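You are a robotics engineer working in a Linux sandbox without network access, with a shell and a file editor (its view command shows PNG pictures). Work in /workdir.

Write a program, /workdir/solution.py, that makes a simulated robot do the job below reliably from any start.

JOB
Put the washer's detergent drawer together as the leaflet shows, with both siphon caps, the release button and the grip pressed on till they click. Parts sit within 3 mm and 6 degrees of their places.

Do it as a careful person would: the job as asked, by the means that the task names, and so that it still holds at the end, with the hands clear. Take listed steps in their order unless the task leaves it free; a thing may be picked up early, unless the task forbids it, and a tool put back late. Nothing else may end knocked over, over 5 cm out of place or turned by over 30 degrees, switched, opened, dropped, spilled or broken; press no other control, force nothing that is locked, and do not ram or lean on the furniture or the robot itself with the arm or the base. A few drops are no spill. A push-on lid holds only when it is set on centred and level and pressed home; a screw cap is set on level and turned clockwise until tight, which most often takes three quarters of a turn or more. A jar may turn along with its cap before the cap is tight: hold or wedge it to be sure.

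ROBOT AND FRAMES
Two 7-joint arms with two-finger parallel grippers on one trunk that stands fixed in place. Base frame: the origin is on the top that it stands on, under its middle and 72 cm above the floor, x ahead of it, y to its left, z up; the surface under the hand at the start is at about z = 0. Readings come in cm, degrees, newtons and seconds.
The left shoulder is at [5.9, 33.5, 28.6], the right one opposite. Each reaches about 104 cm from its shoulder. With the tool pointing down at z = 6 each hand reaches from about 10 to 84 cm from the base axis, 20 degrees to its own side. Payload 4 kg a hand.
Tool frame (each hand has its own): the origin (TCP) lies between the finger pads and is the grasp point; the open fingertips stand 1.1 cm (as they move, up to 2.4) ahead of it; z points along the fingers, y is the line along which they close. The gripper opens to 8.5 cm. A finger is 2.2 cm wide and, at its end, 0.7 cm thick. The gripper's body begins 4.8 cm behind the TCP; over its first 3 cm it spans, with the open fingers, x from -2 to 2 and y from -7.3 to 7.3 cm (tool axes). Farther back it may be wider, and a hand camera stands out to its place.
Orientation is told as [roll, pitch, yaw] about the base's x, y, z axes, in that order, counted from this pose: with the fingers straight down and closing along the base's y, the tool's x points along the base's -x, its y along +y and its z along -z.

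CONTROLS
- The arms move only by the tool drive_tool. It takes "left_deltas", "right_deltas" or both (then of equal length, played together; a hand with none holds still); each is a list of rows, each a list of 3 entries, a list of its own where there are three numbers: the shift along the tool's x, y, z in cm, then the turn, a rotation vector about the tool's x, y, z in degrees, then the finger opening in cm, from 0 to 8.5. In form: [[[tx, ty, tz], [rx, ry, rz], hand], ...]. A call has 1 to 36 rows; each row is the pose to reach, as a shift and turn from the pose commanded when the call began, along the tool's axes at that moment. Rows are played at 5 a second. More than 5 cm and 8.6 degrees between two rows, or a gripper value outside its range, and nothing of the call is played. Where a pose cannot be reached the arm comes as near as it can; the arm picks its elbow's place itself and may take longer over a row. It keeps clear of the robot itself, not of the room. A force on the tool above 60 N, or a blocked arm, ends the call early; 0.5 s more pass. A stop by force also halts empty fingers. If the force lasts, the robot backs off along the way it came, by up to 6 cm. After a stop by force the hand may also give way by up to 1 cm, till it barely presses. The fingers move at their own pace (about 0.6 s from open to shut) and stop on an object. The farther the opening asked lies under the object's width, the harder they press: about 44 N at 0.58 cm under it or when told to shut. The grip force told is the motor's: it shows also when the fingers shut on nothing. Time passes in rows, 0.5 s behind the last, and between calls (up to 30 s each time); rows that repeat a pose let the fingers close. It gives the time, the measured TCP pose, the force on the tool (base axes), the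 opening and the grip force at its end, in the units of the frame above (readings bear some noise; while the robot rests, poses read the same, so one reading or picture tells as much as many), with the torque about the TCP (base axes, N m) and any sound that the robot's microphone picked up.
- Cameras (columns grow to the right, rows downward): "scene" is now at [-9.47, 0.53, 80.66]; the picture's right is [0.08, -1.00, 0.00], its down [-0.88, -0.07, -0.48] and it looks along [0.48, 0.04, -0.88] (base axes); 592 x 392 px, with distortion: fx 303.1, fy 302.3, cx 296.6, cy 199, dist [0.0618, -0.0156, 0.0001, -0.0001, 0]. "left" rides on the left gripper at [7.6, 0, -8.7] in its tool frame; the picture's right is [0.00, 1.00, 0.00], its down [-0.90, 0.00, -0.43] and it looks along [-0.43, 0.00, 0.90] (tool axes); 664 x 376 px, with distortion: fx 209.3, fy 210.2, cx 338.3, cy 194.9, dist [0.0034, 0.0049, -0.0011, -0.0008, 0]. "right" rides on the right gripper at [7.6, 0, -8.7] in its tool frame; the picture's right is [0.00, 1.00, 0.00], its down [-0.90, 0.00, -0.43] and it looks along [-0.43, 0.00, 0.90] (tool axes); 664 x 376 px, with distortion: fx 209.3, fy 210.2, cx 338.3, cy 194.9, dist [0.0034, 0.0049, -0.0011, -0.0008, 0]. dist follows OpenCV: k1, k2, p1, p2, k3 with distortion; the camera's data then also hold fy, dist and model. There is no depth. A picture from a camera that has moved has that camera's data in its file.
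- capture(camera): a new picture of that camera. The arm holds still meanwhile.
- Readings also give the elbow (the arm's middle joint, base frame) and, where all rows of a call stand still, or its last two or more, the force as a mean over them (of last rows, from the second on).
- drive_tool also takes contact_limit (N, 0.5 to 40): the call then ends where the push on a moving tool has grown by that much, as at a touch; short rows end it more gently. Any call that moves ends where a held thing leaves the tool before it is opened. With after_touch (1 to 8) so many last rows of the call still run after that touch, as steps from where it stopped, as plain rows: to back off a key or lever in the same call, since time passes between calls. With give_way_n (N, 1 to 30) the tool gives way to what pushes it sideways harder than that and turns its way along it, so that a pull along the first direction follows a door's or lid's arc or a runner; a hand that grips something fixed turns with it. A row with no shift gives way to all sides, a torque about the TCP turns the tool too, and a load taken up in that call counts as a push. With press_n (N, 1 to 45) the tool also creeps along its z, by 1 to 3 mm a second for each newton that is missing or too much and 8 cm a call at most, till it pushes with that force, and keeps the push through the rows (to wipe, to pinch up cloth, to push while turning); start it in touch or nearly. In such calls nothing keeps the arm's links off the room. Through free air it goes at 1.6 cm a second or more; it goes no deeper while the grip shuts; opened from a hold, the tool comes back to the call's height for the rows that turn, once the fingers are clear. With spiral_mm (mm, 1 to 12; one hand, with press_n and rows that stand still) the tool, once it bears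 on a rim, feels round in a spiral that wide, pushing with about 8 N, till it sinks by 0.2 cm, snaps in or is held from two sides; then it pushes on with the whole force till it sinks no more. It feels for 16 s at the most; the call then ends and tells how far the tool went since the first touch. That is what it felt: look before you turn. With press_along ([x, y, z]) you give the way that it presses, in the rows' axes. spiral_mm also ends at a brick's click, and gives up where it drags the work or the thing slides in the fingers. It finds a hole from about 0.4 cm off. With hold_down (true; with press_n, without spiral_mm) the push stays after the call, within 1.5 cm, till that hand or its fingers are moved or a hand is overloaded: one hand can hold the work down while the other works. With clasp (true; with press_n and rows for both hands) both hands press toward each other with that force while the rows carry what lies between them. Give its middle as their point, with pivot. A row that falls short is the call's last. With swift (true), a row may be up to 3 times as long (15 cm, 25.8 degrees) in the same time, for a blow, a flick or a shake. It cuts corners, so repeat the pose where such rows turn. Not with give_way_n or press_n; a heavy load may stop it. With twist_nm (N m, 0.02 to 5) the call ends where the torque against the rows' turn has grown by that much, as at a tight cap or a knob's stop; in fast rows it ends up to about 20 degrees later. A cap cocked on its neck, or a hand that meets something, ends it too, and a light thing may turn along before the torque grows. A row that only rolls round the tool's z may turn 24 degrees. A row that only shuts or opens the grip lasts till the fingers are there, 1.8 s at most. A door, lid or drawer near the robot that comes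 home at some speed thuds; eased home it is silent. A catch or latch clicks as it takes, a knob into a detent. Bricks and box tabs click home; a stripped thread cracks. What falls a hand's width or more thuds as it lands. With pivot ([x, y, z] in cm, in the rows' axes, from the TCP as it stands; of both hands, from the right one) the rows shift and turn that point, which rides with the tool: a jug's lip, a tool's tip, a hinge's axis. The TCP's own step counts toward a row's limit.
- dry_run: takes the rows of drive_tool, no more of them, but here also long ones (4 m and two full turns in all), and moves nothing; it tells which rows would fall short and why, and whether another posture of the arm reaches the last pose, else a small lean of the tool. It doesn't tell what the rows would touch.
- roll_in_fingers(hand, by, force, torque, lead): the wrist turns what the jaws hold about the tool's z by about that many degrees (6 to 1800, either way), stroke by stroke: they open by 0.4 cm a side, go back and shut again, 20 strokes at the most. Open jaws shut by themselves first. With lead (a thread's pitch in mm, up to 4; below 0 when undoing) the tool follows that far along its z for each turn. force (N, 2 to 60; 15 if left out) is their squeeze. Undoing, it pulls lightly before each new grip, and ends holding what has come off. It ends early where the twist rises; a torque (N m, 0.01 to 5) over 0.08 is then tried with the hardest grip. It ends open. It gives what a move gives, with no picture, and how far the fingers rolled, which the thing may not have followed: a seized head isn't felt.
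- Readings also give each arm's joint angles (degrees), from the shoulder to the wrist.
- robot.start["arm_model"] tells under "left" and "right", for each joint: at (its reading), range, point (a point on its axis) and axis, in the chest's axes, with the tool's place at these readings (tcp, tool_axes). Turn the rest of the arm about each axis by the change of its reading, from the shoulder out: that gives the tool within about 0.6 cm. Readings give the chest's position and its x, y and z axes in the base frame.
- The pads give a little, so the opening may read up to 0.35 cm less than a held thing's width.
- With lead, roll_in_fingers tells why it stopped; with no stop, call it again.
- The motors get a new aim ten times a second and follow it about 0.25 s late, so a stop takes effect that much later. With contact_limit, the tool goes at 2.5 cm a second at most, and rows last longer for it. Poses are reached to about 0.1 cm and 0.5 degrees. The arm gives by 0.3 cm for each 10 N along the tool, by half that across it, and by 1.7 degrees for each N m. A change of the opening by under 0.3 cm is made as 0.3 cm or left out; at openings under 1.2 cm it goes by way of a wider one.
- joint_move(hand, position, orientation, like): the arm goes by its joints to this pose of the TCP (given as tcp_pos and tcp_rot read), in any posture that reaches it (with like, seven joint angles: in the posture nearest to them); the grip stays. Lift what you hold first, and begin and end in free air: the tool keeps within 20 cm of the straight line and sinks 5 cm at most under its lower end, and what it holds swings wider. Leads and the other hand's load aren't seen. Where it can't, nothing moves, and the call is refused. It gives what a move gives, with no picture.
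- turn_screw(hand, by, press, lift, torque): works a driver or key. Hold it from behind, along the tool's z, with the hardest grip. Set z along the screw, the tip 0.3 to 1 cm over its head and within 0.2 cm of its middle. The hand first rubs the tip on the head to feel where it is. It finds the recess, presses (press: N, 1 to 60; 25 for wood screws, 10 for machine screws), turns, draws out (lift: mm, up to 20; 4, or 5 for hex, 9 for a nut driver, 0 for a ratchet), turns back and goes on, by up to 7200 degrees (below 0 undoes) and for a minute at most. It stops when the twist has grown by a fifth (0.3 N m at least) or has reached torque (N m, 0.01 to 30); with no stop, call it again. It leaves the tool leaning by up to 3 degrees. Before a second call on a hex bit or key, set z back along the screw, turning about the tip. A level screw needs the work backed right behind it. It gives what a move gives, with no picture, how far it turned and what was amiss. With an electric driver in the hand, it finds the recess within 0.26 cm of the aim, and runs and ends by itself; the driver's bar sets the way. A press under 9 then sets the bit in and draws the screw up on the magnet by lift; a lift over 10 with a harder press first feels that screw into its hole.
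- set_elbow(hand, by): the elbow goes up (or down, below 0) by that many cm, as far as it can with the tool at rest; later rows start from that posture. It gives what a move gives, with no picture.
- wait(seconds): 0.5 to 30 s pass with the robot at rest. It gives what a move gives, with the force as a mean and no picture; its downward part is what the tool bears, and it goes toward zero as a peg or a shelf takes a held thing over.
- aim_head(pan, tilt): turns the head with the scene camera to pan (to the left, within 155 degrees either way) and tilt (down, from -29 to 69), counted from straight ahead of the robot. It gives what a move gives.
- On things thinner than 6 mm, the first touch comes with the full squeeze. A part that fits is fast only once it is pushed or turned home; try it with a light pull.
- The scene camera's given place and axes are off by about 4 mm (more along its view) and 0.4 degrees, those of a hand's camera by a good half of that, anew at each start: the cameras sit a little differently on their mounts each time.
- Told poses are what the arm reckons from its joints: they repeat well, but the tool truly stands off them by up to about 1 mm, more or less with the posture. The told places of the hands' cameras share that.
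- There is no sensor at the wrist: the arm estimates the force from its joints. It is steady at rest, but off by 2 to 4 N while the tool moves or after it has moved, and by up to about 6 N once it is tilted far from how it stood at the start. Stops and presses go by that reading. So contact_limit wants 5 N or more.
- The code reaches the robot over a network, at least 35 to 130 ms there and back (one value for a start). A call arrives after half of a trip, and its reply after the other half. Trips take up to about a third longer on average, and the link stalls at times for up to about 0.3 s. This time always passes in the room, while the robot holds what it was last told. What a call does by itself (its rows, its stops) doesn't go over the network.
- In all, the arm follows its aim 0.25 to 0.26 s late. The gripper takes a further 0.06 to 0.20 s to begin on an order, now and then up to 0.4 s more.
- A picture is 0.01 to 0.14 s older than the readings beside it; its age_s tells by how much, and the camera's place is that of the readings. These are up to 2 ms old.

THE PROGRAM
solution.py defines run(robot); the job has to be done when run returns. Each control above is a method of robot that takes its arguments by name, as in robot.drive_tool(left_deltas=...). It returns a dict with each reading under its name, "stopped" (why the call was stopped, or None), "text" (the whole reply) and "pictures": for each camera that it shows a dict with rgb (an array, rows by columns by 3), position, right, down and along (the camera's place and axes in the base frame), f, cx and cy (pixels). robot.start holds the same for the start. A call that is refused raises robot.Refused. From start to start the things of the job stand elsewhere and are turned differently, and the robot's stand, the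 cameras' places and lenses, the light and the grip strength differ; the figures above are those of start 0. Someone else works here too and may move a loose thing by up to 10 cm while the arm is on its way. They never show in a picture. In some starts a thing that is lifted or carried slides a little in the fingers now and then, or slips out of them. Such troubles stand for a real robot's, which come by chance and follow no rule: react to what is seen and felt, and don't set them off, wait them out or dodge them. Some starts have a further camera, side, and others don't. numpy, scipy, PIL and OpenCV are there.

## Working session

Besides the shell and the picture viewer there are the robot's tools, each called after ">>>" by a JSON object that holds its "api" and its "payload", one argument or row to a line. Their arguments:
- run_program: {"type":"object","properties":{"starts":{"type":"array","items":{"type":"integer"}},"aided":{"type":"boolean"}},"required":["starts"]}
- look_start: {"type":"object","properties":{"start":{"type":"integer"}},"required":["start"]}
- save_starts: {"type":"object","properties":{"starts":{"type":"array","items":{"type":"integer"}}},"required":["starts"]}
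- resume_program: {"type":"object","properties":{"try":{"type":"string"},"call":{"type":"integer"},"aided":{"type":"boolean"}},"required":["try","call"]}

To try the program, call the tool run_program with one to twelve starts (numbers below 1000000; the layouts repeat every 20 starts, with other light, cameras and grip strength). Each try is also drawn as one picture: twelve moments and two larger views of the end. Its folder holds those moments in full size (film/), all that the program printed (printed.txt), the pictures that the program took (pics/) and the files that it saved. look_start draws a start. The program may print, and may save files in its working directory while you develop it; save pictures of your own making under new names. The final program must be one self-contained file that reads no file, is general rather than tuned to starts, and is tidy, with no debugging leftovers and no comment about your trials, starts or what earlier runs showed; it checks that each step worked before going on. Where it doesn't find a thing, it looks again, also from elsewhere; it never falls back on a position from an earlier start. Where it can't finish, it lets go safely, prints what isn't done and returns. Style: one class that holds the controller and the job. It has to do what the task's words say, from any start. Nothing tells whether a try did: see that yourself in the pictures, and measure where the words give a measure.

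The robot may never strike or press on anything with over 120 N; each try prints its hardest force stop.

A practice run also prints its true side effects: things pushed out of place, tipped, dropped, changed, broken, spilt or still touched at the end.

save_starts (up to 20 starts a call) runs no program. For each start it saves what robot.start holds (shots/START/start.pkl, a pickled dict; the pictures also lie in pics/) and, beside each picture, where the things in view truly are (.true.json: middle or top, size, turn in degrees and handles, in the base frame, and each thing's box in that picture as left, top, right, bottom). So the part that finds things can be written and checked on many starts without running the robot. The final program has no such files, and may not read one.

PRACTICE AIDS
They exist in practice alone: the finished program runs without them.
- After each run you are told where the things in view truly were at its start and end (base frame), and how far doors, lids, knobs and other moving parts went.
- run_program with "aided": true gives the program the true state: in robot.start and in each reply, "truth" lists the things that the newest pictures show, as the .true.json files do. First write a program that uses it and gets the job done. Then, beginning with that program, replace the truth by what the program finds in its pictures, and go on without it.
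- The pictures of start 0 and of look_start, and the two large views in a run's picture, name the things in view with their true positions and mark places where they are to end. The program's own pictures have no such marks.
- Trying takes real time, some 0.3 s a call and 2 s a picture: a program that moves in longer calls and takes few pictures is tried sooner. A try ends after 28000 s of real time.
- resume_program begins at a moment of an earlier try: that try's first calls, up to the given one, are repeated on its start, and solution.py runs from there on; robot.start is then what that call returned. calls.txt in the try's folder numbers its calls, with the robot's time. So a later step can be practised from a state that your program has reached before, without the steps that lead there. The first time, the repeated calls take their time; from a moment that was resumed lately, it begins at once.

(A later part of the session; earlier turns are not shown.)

View /workdir/runs/038_start83/film.png

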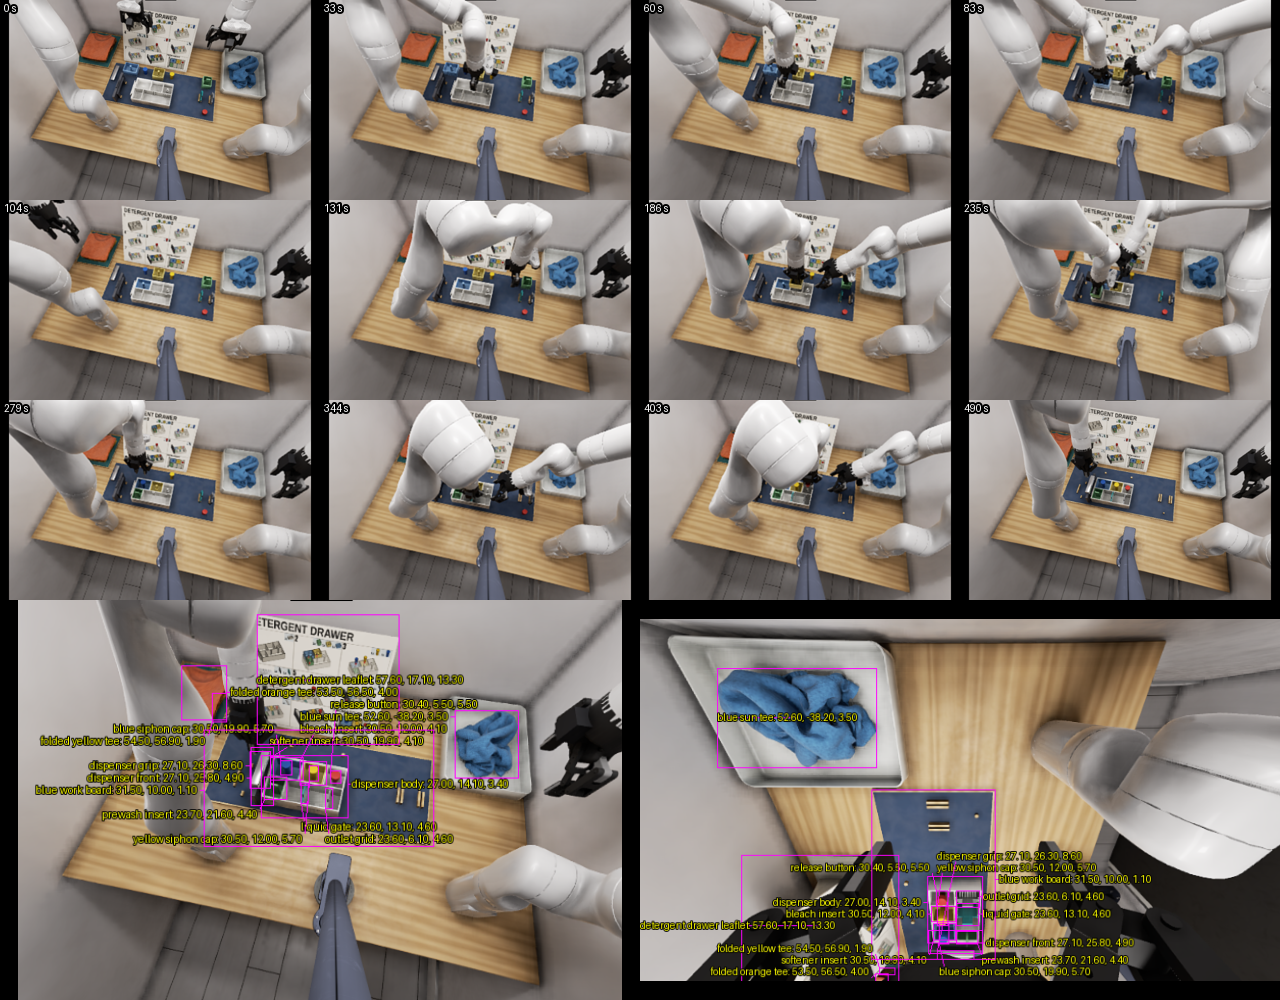

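```bash
cd /workdir && cp solution.py tmp/solution_v3.py && sed -n 1,420p solution.py
```

```text
"""Puts the washer's detergent drawer together in the order of its leaflet.

One hand, the worker, picks and sets every part; the other lends its camera from the side.
Parts are found by colour and measured by fitting their outlines to the edges in the pictures.
Lengths are in cm and angles in degrees; a pose is a 4 x 4 matrix in the base frame.
"""
from copy import copy
from itertools import product
from types import SimpleNamespace

import cv2
import numpy as np
from numpy.linalg import inv, norm
from scipy.ndimage import gaussian_filter
from scipy.spatial.transform import Rotation

NOISE = np.random.default_rng(0).uniform(-1, 1, (5000, 3))
QUARTER_TURNS = Rotation.create_group("O").as_matrix()


def frame(x=0, y=0, z=0, roll=0, pitch=0, yaw=0):
    pose = np.eye(4)
    pose[:3, :3] = Rotation.from_euler("xyz", [roll, pitch, yaw], degrees=True).as_matrix()
    pose[:3, 3] = x, y, z
    return pose


def from_step(step):
    """The pose for a shift and a rotation vector."""
    pose = frame(*step[:3])
    pose[:3, :3] = Rotation.from_rotvec(step[3:], degrees=True).as_matrix()
    return pose


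def to_step(pose):
    return np.r_[pose[:3, 3], Rotation.from_matrix(pose[:3, :3]).as_rotvec(degrees=True)]


def placed(pose, points):
    return points @ pose[:3, :3].T + pose[:3, 3]


def raised(pose, by):
    return frame(z=by) @ pose


def at_height(pose, z):
    return raised(pose, z - pose[2, 3])


def backed(tool, by):
    return tool @ frame(z=-by)


def tilt(pose):
    """How far the pose's z axis is from the vertical, pointing up."""
    return np.degrees(np.arccos(np.clip(pose[2, 2], -1, 1)))


def standing(pose):
    """The nearest pose that stands level on the board."""
    return frame(*pose[:2, 3], BOARD_TOP, yaw=np.degrees(np.arctan2(pose[1, 0], pose[0, 0])))


def unit(vectors):
    return vectors / (norm(vectors, axis=-1, keepdims=True) + 1e-9)


def best(guesses):
    return max(guesses, key=lambda guess: guess[0])


def wrapped(angle):
    return (angle + 180) % 360 - 180


def spread(reach, step):
    """Evenly spaced values from -reach to reach."""
    return np.linspace(-reach, reach, 2 * int(np.ceil(reach / step - 1e-6)) + 1)


def box(x, y, z, rounding=0):
    """A box by its extent along each axis: a pair of limits, or a half size about zero."""
    low, high = np.transpose([(-s, s) if np.isscalar(s) else sorted(s) for s in (x, y, z)])
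    return np.r_[low, high, rounding]


def rod(radius, foot, top, rounding=0, at=(0, 0)):
    return np.r_[at, radius, foot, top, rounding]


def tray(x, y, foot=0.15, top=4.2, wall=0.3):
    return [box(x, y, (foot, 0.4)),
            *(box((s * x, s * (x - wall)), y, (foot, top)) for s in (-1, 1)),
            *(box(x, (s * y, s * (y - wall)), (foot, top)) for s in (-1, 1))]


def solid(boxes=(), rods=(), spacing=0.3):
    """A shape of boxes and upright rods, with points on its edges.

    Each point has the edge's direction, the normals of its two faces, a radius and a length.
    """
    boxes, rods = np.reshape(boxes, (-1, 7)), np.reshape(rods, (-1, 6))
    axes, marks = np.eye(3), []

    def straight_edges(low, high, radius, k):
        count = int(np.ceil((high[k] - low[k]) / spacing))
        length = (high[k] - low[k]) / count
        for first, second, n in product((-1, 1), (-1, 1), range(count)):
            a, b = first * axes[k - 1], second * axes[k - 2]
            point = (low + high) / 2 + (a + b) * ((high - low) / 2 - radius)
            point[k] = low[k] + (n + 0.5) * length
            marks.append([*point, *axes[k], *a, *b, radius, length])

    for limits, k in product(boxes, range(3)):
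        straight_edges(limits[:3], limits[3:6], limits[6], k)
    for x, y, r, foot, top, rounding in rods:
        straight_edges(np.array([x - r, y - r, foot]), np.array([x + r, y + r, top]), r, 2)
        for angle, (z, up) in product(np.arange(32) * np.pi / 16, ((foot, -1), (top, 1))):
            c, s = np.cos(angle), np.sin(angle)
            point = x + (r - rounding) * c, y + (r - rounding) * s, z - up * rounding
            marks.append([*point, -s, c, 0, c, s, 0, 0, 0, up, rounding, r / 5])
    marks = np.unique(np.round(marks, 5), axis=0)
    inset = 0.3 * boxes[:, 6:]
    shape = SimpleNamespace(low=boxes[:, :3] + inset, high=boxes[:, 3:6] - inset,
                            rods=rods[:, :5] + 0.3 * rods[:, 5:] * (0, 0, -1, 1, -1))
    point, a, b, radius = marks[:, :3], marks[:, 6:9], marks[:, 9:12], marks[:, 12:13]
    for probe in (a - b, b - a):
        start = point + radius * (a + b) + 0.02 * probe
        marks[crosses(shape, start, start + 0.001), 13] = 0
    marks = marks[marks[:, 13] > 0]
    shape.point, shape.along, shape.face_a, shape.face_b = np.split(marks[:, :12], 4, axis=1)
    shape.radius, shape.length = marks[:, 12], marks[:, 13]
    shape.creased = shape.radius < 0.4
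    shape.hull = shape.point + shape.radius[:, None] * unit(shape.face_a + shape.face_b)
    shape.middle = (shape.hull.min(0) + shape.hull.max(0)) / 2
    shape.top = shape.hull[:, 2].max()
    shape.half = shape.hull.max(0) - shape.middle
    cloud = shape.middle + shape.half * NOISE
    shape.core = cloud[crosses(shape, cloud, cloud + 0.001)][:len(NOISE) // 5]
    return shape


def crosses(shape, starts, end):
    """Which of the lines from the starts to the end pass through the shape."""
    starts, way = starts[:, None], (end - starts)[:, None] + 1e-9
    one, other = (shape.low - starts) / way, (shape.high - starts) / way
    enter, leave = np.minimum(one, other).max(2), np.maximum(one, other).min(2)
    if len(shape.rods):
        off = starts[..., :2] - shape.rods[:, :2]
        square = (way[..., :2] ** 2).sum(2)
        nearest = -(off * way[..., :2]).sum(2) / square
        half = nearest ** 2 - ((off ** 2).sum(2) - shape.rods[:, 2] ** 2) / square
        half = np.sqrt(np.maximum(half, 0))
        ends = (shape.rods[:, 3:] - starts[..., 2:]) / way[..., 2:]
        enter = np.hstack([enter, np.maximum(nearest - half, ends.min(2))])
        leave = np.hstack([leave, np.minimum(nearest + half, ends.max(2))])
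    return (np.maximum(enter, 0) < np.minimum(leave, 1)).any(1)


def fingertip(opening):
    """How far the fingertips stand ahead of the TCP."""
    return np.sqrt(5.7 ** 2 - (opening / 2 - 0.55) ** 2) - 3.24


def gripper(opening, camera=False):
    """Boxes in the tool frame that cover the fingers, their links, the palm and the camera."""
    tip, gap = fingertip(opening), opening / 2 + 0.03
    boxes = [box(3.8, 4.5, (-16, -6.5))] + camera * [box((-6, 10.5), 3, (-16, -7))]
    for s in (-1, 1):
        boxes += [box(1.2, (s * gap, s * (gap + 1.3)), (tip - 4, tip + 0.1)),
                  box(1.5, (s * (gap + 0.3), s * (gap + 3.0)), (tip - 5.5, tip - 3.3)),
                  box(2.0, (s * (gap - 0.8), s * (gap + 4.5)), (-10, tip - 4.5))]
    boxes = np.array(boxes)
    return SimpleNamespace(low=boxes[:, :3], high=boxes[:, 3:6], rods=())


def covered(points, tool, width):
    """How many of the points a hand at that pose would meet as it shuts to that width."""
    points = placed(inv(tool), points)
    points = points[(points[:, 2] < 2.6) & (abs(points) < 16).all(1), None]
    hands = gripper(width), gripper(width + MARGIN, camera=True)
    inside = [((points > hand.low) & (points < hand.high)).all(2).any(1) for hand in hands]
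    return np.any(inside, axis=0).sum()


def body_shape():
    boxes = tray(7, 11, 0, 5) + [box(0.15, 11, (0, 5))]
    boxes += [box((0, x), (y - 0.15, y + 0.15), (0, 5)) for x, y in ((7, 2), (7, -5.15), (-7, 5.3))]
    boxes += [box(3.8, (11, 11.5), (0, 5)), box(4.8, (11.5, 12), (0, 5))]
    boxes += [box(x, (y + s * 0.275, y + s * 0.575), (0, 4.7))
              for x, y, s in product(((-6.7, -6.3), (-0.55, -0.15)), (-0.5, -7.5), (-1, 1))]
    return solid(boxes, [rod(r, 0, top, at=(3.425, -8)) for r, top in ((0.5, 4.3), (0.8, 3))], 0.45)


def front_shape():
    return solid([box(8.2, (-0.2, 1.2), (0, 6.6), 0.34), box(2.5, (0.2, 0.8), (6, 7.6)),
                  box(5.6, (-1.2, 0), (4.8, 5.6)),
                  *(box((s * 3.95, s * 5.6), (-1.2, 0), (0, 5.6)) for s in (-1, 1))])


TUBE = [rod(0.6, 0.3, 5.6), rod(0.8, 0.3, 2.0)]
CAP = solid(rods=[rod(1.06, 0, 3.9), rod(1.4, 3.8, 4.7, 0.15)])
PLATE = solid([box(3.2, 0.2, (0, 4.4)), box(1.3, 0.2, (0, 6.6))])
GRIP = solid([box(5.5, 1.2, (0, 1.7), 0.34), box(2.55, 0.33, (0, 0.2))])
# The grip's chrome ends mirror the board: they show no creases and no lower edges.
GRIP.creased &= abs(GRIP.point[:, 0]) < 5
GRIP.length *= GRIP.creased | (GRIP.point[:, 2] > 0.5)
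BUTTON = solid(rods=[rod(0.86, 0, 2.1), rod(1.4, 2.0, 3.2, 0.15)])

# The parts in the leaflet's order, each with its origin in the middle of its foot.
# repeat: the turn after which it looks the same (0: round).   base, seat: what it sits on, where.
# entry: how far over the seat it meets its guides.   clicks: it has to be pressed on.
# pinch: y and z of the fingertips, the turn of the hand and the width between the pads.
BODY = dict(name="body", colour="white, silver", shape=body_shape(), repeat=360)
PARTS = [
    dict(name="softener insert", colour="light blue", shape=solid(tray(3.2, 4.22), TUBE),
         repeat=180, base="body", seat=(3.425, 6.425, 0.4), entry=4.6, pinch=(0, 2.25, 0, 1.2)),
    dict(name="bleach insert", colour="olive, wood", shape=solid(tray(3.2, 3.37), TUBE),
         repeat=180, base="body", seat=(3.425, -1.575, 0.4), entry=4.6, pinch=(0, 2.25, 0, 1.2)),
    dict(name="prewash insert", colour="green",
         shape=solid(tray(3.22, 2.54) + [box(0.3, 1.2, (0.3, 6.2))]),
         repeat=180, base="body", seat=(-3.425, 8.075, 0.4), entry=4.6, pinch=(0, 2.2, 90, 0.6)),
    dict(name="blue siphon cap", colour="blue, light blue", shape=CAP, clicks=True,
         repeat=0, base="softener insert", seat=(0, 0, 2.0), entry=3.6, pinch=(0, 2.8, 0, 2.8)),
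    dict(name="yellow siphon cap", colour="yellow, olive", shape=CAP, clicks=True,
         repeat=0, base="bleach insert", seat=(0, 0, 2.0), entry=3.6, pinch=(0, 2.8, 0, 2.8)),
    dict(name="liquid gate", colour="teal", shape=PLATE,
         repeat=180, base="body", seat=(-3.425, -0.5, 0.4), entry=4.6, pinch=(0, 2.9, 0, 0.4)),
    dict(name="outlet grid", colour="grey, silver", shape=PLATE,
         repeat=180, base="body", seat=(-3.425, -7.5, 0.4), entry=4.6, pinch=(0, 2.9, 0, 0.4)),
    dict(name="release button", colour="red", shape=BUTTON, clicks=True,
         repeat=0, base="body", seat=(3.425, -8, 3.0), entry=1.3, pinch=(0, 1.6, 0, 2.8)),
    dict(name="front", colour="grey, black, silver", shape=front_shape(),
         repeat=360, base="body", seat=(0, 12.27, 0.2), entry=4.8, pinch=(0.5, 5.7, 0, 1.4)),
    dict(name="grip", colour="white, silver", shape=GRIP, clicks=True,
         repeat=180, base="front", seat=(0, 0.5, 6.6), entry=1.0, pinch=(0, 0.2, 0, 2.4)),
]

# Lit and shaded tints, in a light that gives the work board the first of its own.
TINTS = {
    "board": [(76, 93, 120), (50, 63, 85)], "wood": [(211, 187, 140), (160, 128, 85)],
    "black": [(20, 20, 19)], "white": [(220, 219, 215)], "silver": [(155, 154, 150)],
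    "grey": [(98, 98, 98), (66, 66, 69), (42, 42, 46)],
    "light blue": [(160, 190, 218), (105, 138, 172), (66, 102, 138)],
    "blue": [(86, 134, 205), (28, 70, 150)], "olive": [(205, 195, 125), (135, 120, 58)],
    "yellow": [(224, 205, 69), (160, 130, 18)], "red": [(198, 77, 67), (110, 22, 20)],
    "green": [(135, 175, 138), (66, 102, 68), (32, 60, 34)],
    "teal": [(14, 86, 88), (70, 145, 145)],
}

DOWN = np.diag([-1.0, 1.0, -1.0, 1.0])     # the tool's axes when its angles read zero
CAMERA = np.array([[0, -0.9026, -0.4305, 7.56], [1, 0, 0, 0],
                   [0, -0.4305, 0.9026, -8.6], [0, 0, 0, 1]])     # in the tool frame
SIDE = {"left": 1, "right": -1}
WORKER, HELPER = SIDE
OPEN = 8.5
MARGIN = 1.5     # how much wider than a part the fingers come round it
TRAVEL_HEIGHT = 19
UPPER_ARM, FOREARM, HAND = 42.1, 31.4, 31
REST = {"left": frame(28, 48, 35, yaw=180) @ DOWN, "right": frame(24, -32, 35, yaw=90) @ DOWN}
MEETING = (39, 6, 26)     # where one hand passes a part to the other
WIDE_TOUR = [frame(33, y, 24, yaw=180) @ DOWN for y in (34, 12, -10)]
LANES = (33, 260, (-6, 10, 26, 40)), (35, 180, (32, 16, 0, -16)), (33, 100, (-22, -6, 10, 26))
CLOSE_TOUR = [frame(x, y, 17, yaw=yaw) @ DOWN for x, yaw, stops in LANES for y in stops]
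FOUND, CLEAR = 0.18, 0.45     # shares of a part's outline that lie on edges
BOARD_TOP = 0.9
CELL = 0.5
SPACE = np.moveaxis(np.mgrid[10:56:CELL, -36:56:CELL, 0:12:CELL], 0, -1)     # where to search
TABLE = SPACE[:, :, 0]

# How far a pose may be off before a fit: three shifts and three turns.
MOUNT_PLAY = (0.25, 0.25, 0.25, 0.4, 0.4, 0.4)
VIEW_PLAY = (0.05, 0.05, 0.05, 0.12, 0.12, 0.12)
STANDING_PLAY = (1, 1, 0.03, 0.1, 0.1, 5)
SEATED_PLAY = (0.15, 0.15, 0.02, 0.3, 0.3, 1)
FIXED_PLAY = (0.03, 0.03, 0.03, 0.1, 0.1, 0.1)
LOOSE_PLAY = (1, 1, 1, 5, 5, 5)
HELD_PLAY = (1, 0.1, 1, 0.3, 5, 2)
GLARE_PLAY = 0.5     # pixels

# Where a part that does not go in is tried next, across its seat.
PECKS = [(0, 0), (0, 0), (0.1, 0), (-0.1, 0), (0, 0.1), (0, -0.1), (0.1, 0.1), (-0.1, -0.1),
         (0.1, -0.1), (-0.1, 0.1), (0.2, 0), (-0.2, 0), (0, 0.2), (0, -0.2)]


class Assembler:
    """Drives the robot through the job. A step that fails raises RuntimeError."""

    def __init__(self, robot):
        self.robot, self.state = robot, robot.start
        self.aim = {hand: self.tool(hand) for hand in SIDE}     # the poses last commanded
        self.opening = {hand: OPEN for hand in SIDE}
        self.mount = {hand: np.eye(4) for hand in SIDE}     # corrections of the cameras' places
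        self.held = {}     # for a hand that holds something: its width
        self.clicked = False
        self.spot = None     # a free place on the board
        self.clutter = None     # the points of the table that are not bare board
        self.chance = np.random.default_rng(0)
        fresh = dict(clicks=False, pose=None, seated=False, tries=0)
        named = {part["name"]: SimpleNamespace(**{**fresh, **part}) for part in [BODY] + PARTS}
        self.body, *self.parts = named.values()
        for part in self.parts:
            part.base = named[part.base]

    def located(self):
        return [part for part in [self.body] + self.parts if part.pose is not None]

    @staticmethod
    def seat(part):
        return part.base.pose @ frame(*part.seat)

    def place(self, part, pose):
        """Notes that pose, or none, for the part; the parts that are put on follow the body."""
        part.pose = pose
        for other in self.parts:
            if other.seated:
                other.pose = None if self.body.pose is None else self.seat(other)

    # ---------------------------------------------------------------- moving

    def tool(self, hand):
        return frame(*self.state[hand + "_tcp_pos"], *self.state[hand + "_tcp_rot"]) @ DOWN

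    def drive(self, hand, target=None, opening=None, step=4.5, hold=0, **options):
        """Moves the tool in a straight line, then holds it there for so many rows."""
        if opening is not None:
            self.opening[hand] = float(opening)
        move = np.zeros(6) if target is None else to_step(inv(self.aim[hand]) @ target)
        count = int(np.ceil(np.clip(max(norm(move[:3]) / step, norm(move[3:]) / 8), 1, 36 - hold)))
        rows = [[*(min(k / count, 1) * move).reshape(2, 3).tolist(), self.opening[hand]]
                for k in range(1, count + hold + 1)]
        self.state = self.robot.drive_tool(**{hand + "_deltas": rows}, **options)
        stopped, heard = self.state["stopped"], str(self.state.get("heard"))
        self.clicked = (self.clicked or "snap" in heard) and "pop" not in heard
        aim = self.aim[hand] @ from_step(move)
        error = to_step(inv(aim) @ self.tool(hand))
        trust = 1 if stopped or norm(error[:3]) > 0.25 else 0.4 if move.any() else 0.1
        self.aim[hand] = aim @ from_step(trust * error)
        self.check_hold()
        if stopped and not options:
            raise RuntimeError(f"the {hand} hand was stopped: {stopped}")

    def check_hold(self):
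        for hand, width in self.held.items():
            if abs(self.state[hand + "_width"] - width) > 0.35:
                del self.held[hand]
                raise RuntimeError(f"it slipped out of the {hand} hand")

    def feel(self, hand, target, step=0.5):
        """Moves the hand slowly till it touches something; tells whether it did."""
        self.drive(hand, target, step=step, contact_limit=7)
        return bool(self.state["stopped"])

    def bear_down(self, force, target=None, **options):
        """Moves or holds the worker while it presses down with that force."""
        down = -self.tool(WORKER)[2, :3]
        self.drive(WORKER, target, press_n=force, press_along=down.tolist(), **options)

    @staticmethod
    def posture(hand, pose):
        """The arm's joint angles with the tool at that pose and the elbow straight up."""
        x, y, z = pose[:3, 3] - HAND * pose[:3, 2] - (6, 33 * SIDE[hand], 28.6)
        cosine = (x * x + y * y + z * z - UPPER_ARM ** 2 - FOREARM ** 2) / (2 * UPPER_ARM * FOREARM)
        pan, bend = np.arctan2(y, x), np.arccos(np.clip(cosine, -1, 1))
        lift = np.arctan2(np.hypot(x, y), z)
        lift -= np.arctan2(FOREARM * np.sin(bend), UPPER_ARM + FOREARM * cosine)
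        forearm = Rotation.from_euler("ZY", [pan, lift + bend])
        wrist = forearm.inv() * Rotation.from_matrix(pose[:3, :3] * (-1, -1, 1))
        angles = np.degrees([-pan, lift, 0, bend, *wrist.as_euler("ZYZ")])
        angles[::2] *= SIDE[hand]
        return angles

    def is_at(self, hand, target):
        error = to_step(inv(target) @ self.tool(hand))
        return norm(error[:3]) < 1 and norm(error[3:]) < 4

    def glide(self, hand, target, opening=None):
        """Moves straight through free air, turning the way that the wrist allows."""
        twist = wrapped(self.posture(hand, target)[4::2].sum())
        turn = SIDE[hand] * (self.state[hand + "_joint angles"][6] - twist)
        if abs(turn) > 120:
            halfway = frame(yaw=turn / 2) @ self.tool(hand)
            halfway[:3, 3] = (self.tool(hand) + target)[:3, 3] / 2
            self.drive(hand, halfway, opening)
        self.drive(hand, target, opening)

    def swing(self, hand, target):
        """Goes to the pose by the joints, with the elbow up; where they find no way, straight."""
        angles = Rotation.from_matrix((target @ DOWN)[:3, :3]).as_euler("xyz", degrees=True)
        for _ in range(2):
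            try:
                self.state = self.robot.joint_move(
                    hand=hand, position=target[:3, 3].tolist(), orientation=angles.tolist(),
                    like=self.posture(hand, target).tolist())
                break
            except self.robot.Refused:
                self.glide(hand, target)
        self.aim[hand] = self.tool(hand)
        self.check_hold()
        if not self.is_at(hand, target):
            raise RuntimeError(f"the {hand} hand does not get there")

    def travel(self, hand, target, opening=None):
        """Goes to the pose straight; where the arm can't, by the joints."""
        self.glide(hand, target, opening)
        if not self.is_at(hand, target):
            self.swing(hand, target)

    def rise(self, hand):
        if self.tool(hand)[2, 3] < TRAVEL_HEIGHT - 0.5:
            self.drive(hand, at_height(self.tool(hand), TRAVEL_HEIGHT))

    def rest(self, hand):
        if not self.is_at(hand, REST[hand]):
            self.travel(hand, REST[hand])

    def point_camera(self, hand, target, distance, yaw, elevation):
        pose = frame(*target, pitch=elevation - 64.5, yaw=yaw) @ DOWN @ frame(*-CAMERA[:3, 3])
        self.travel(hand, pose @ frame(*-distance * CAMERA[:3, 2]), OPEN)
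```

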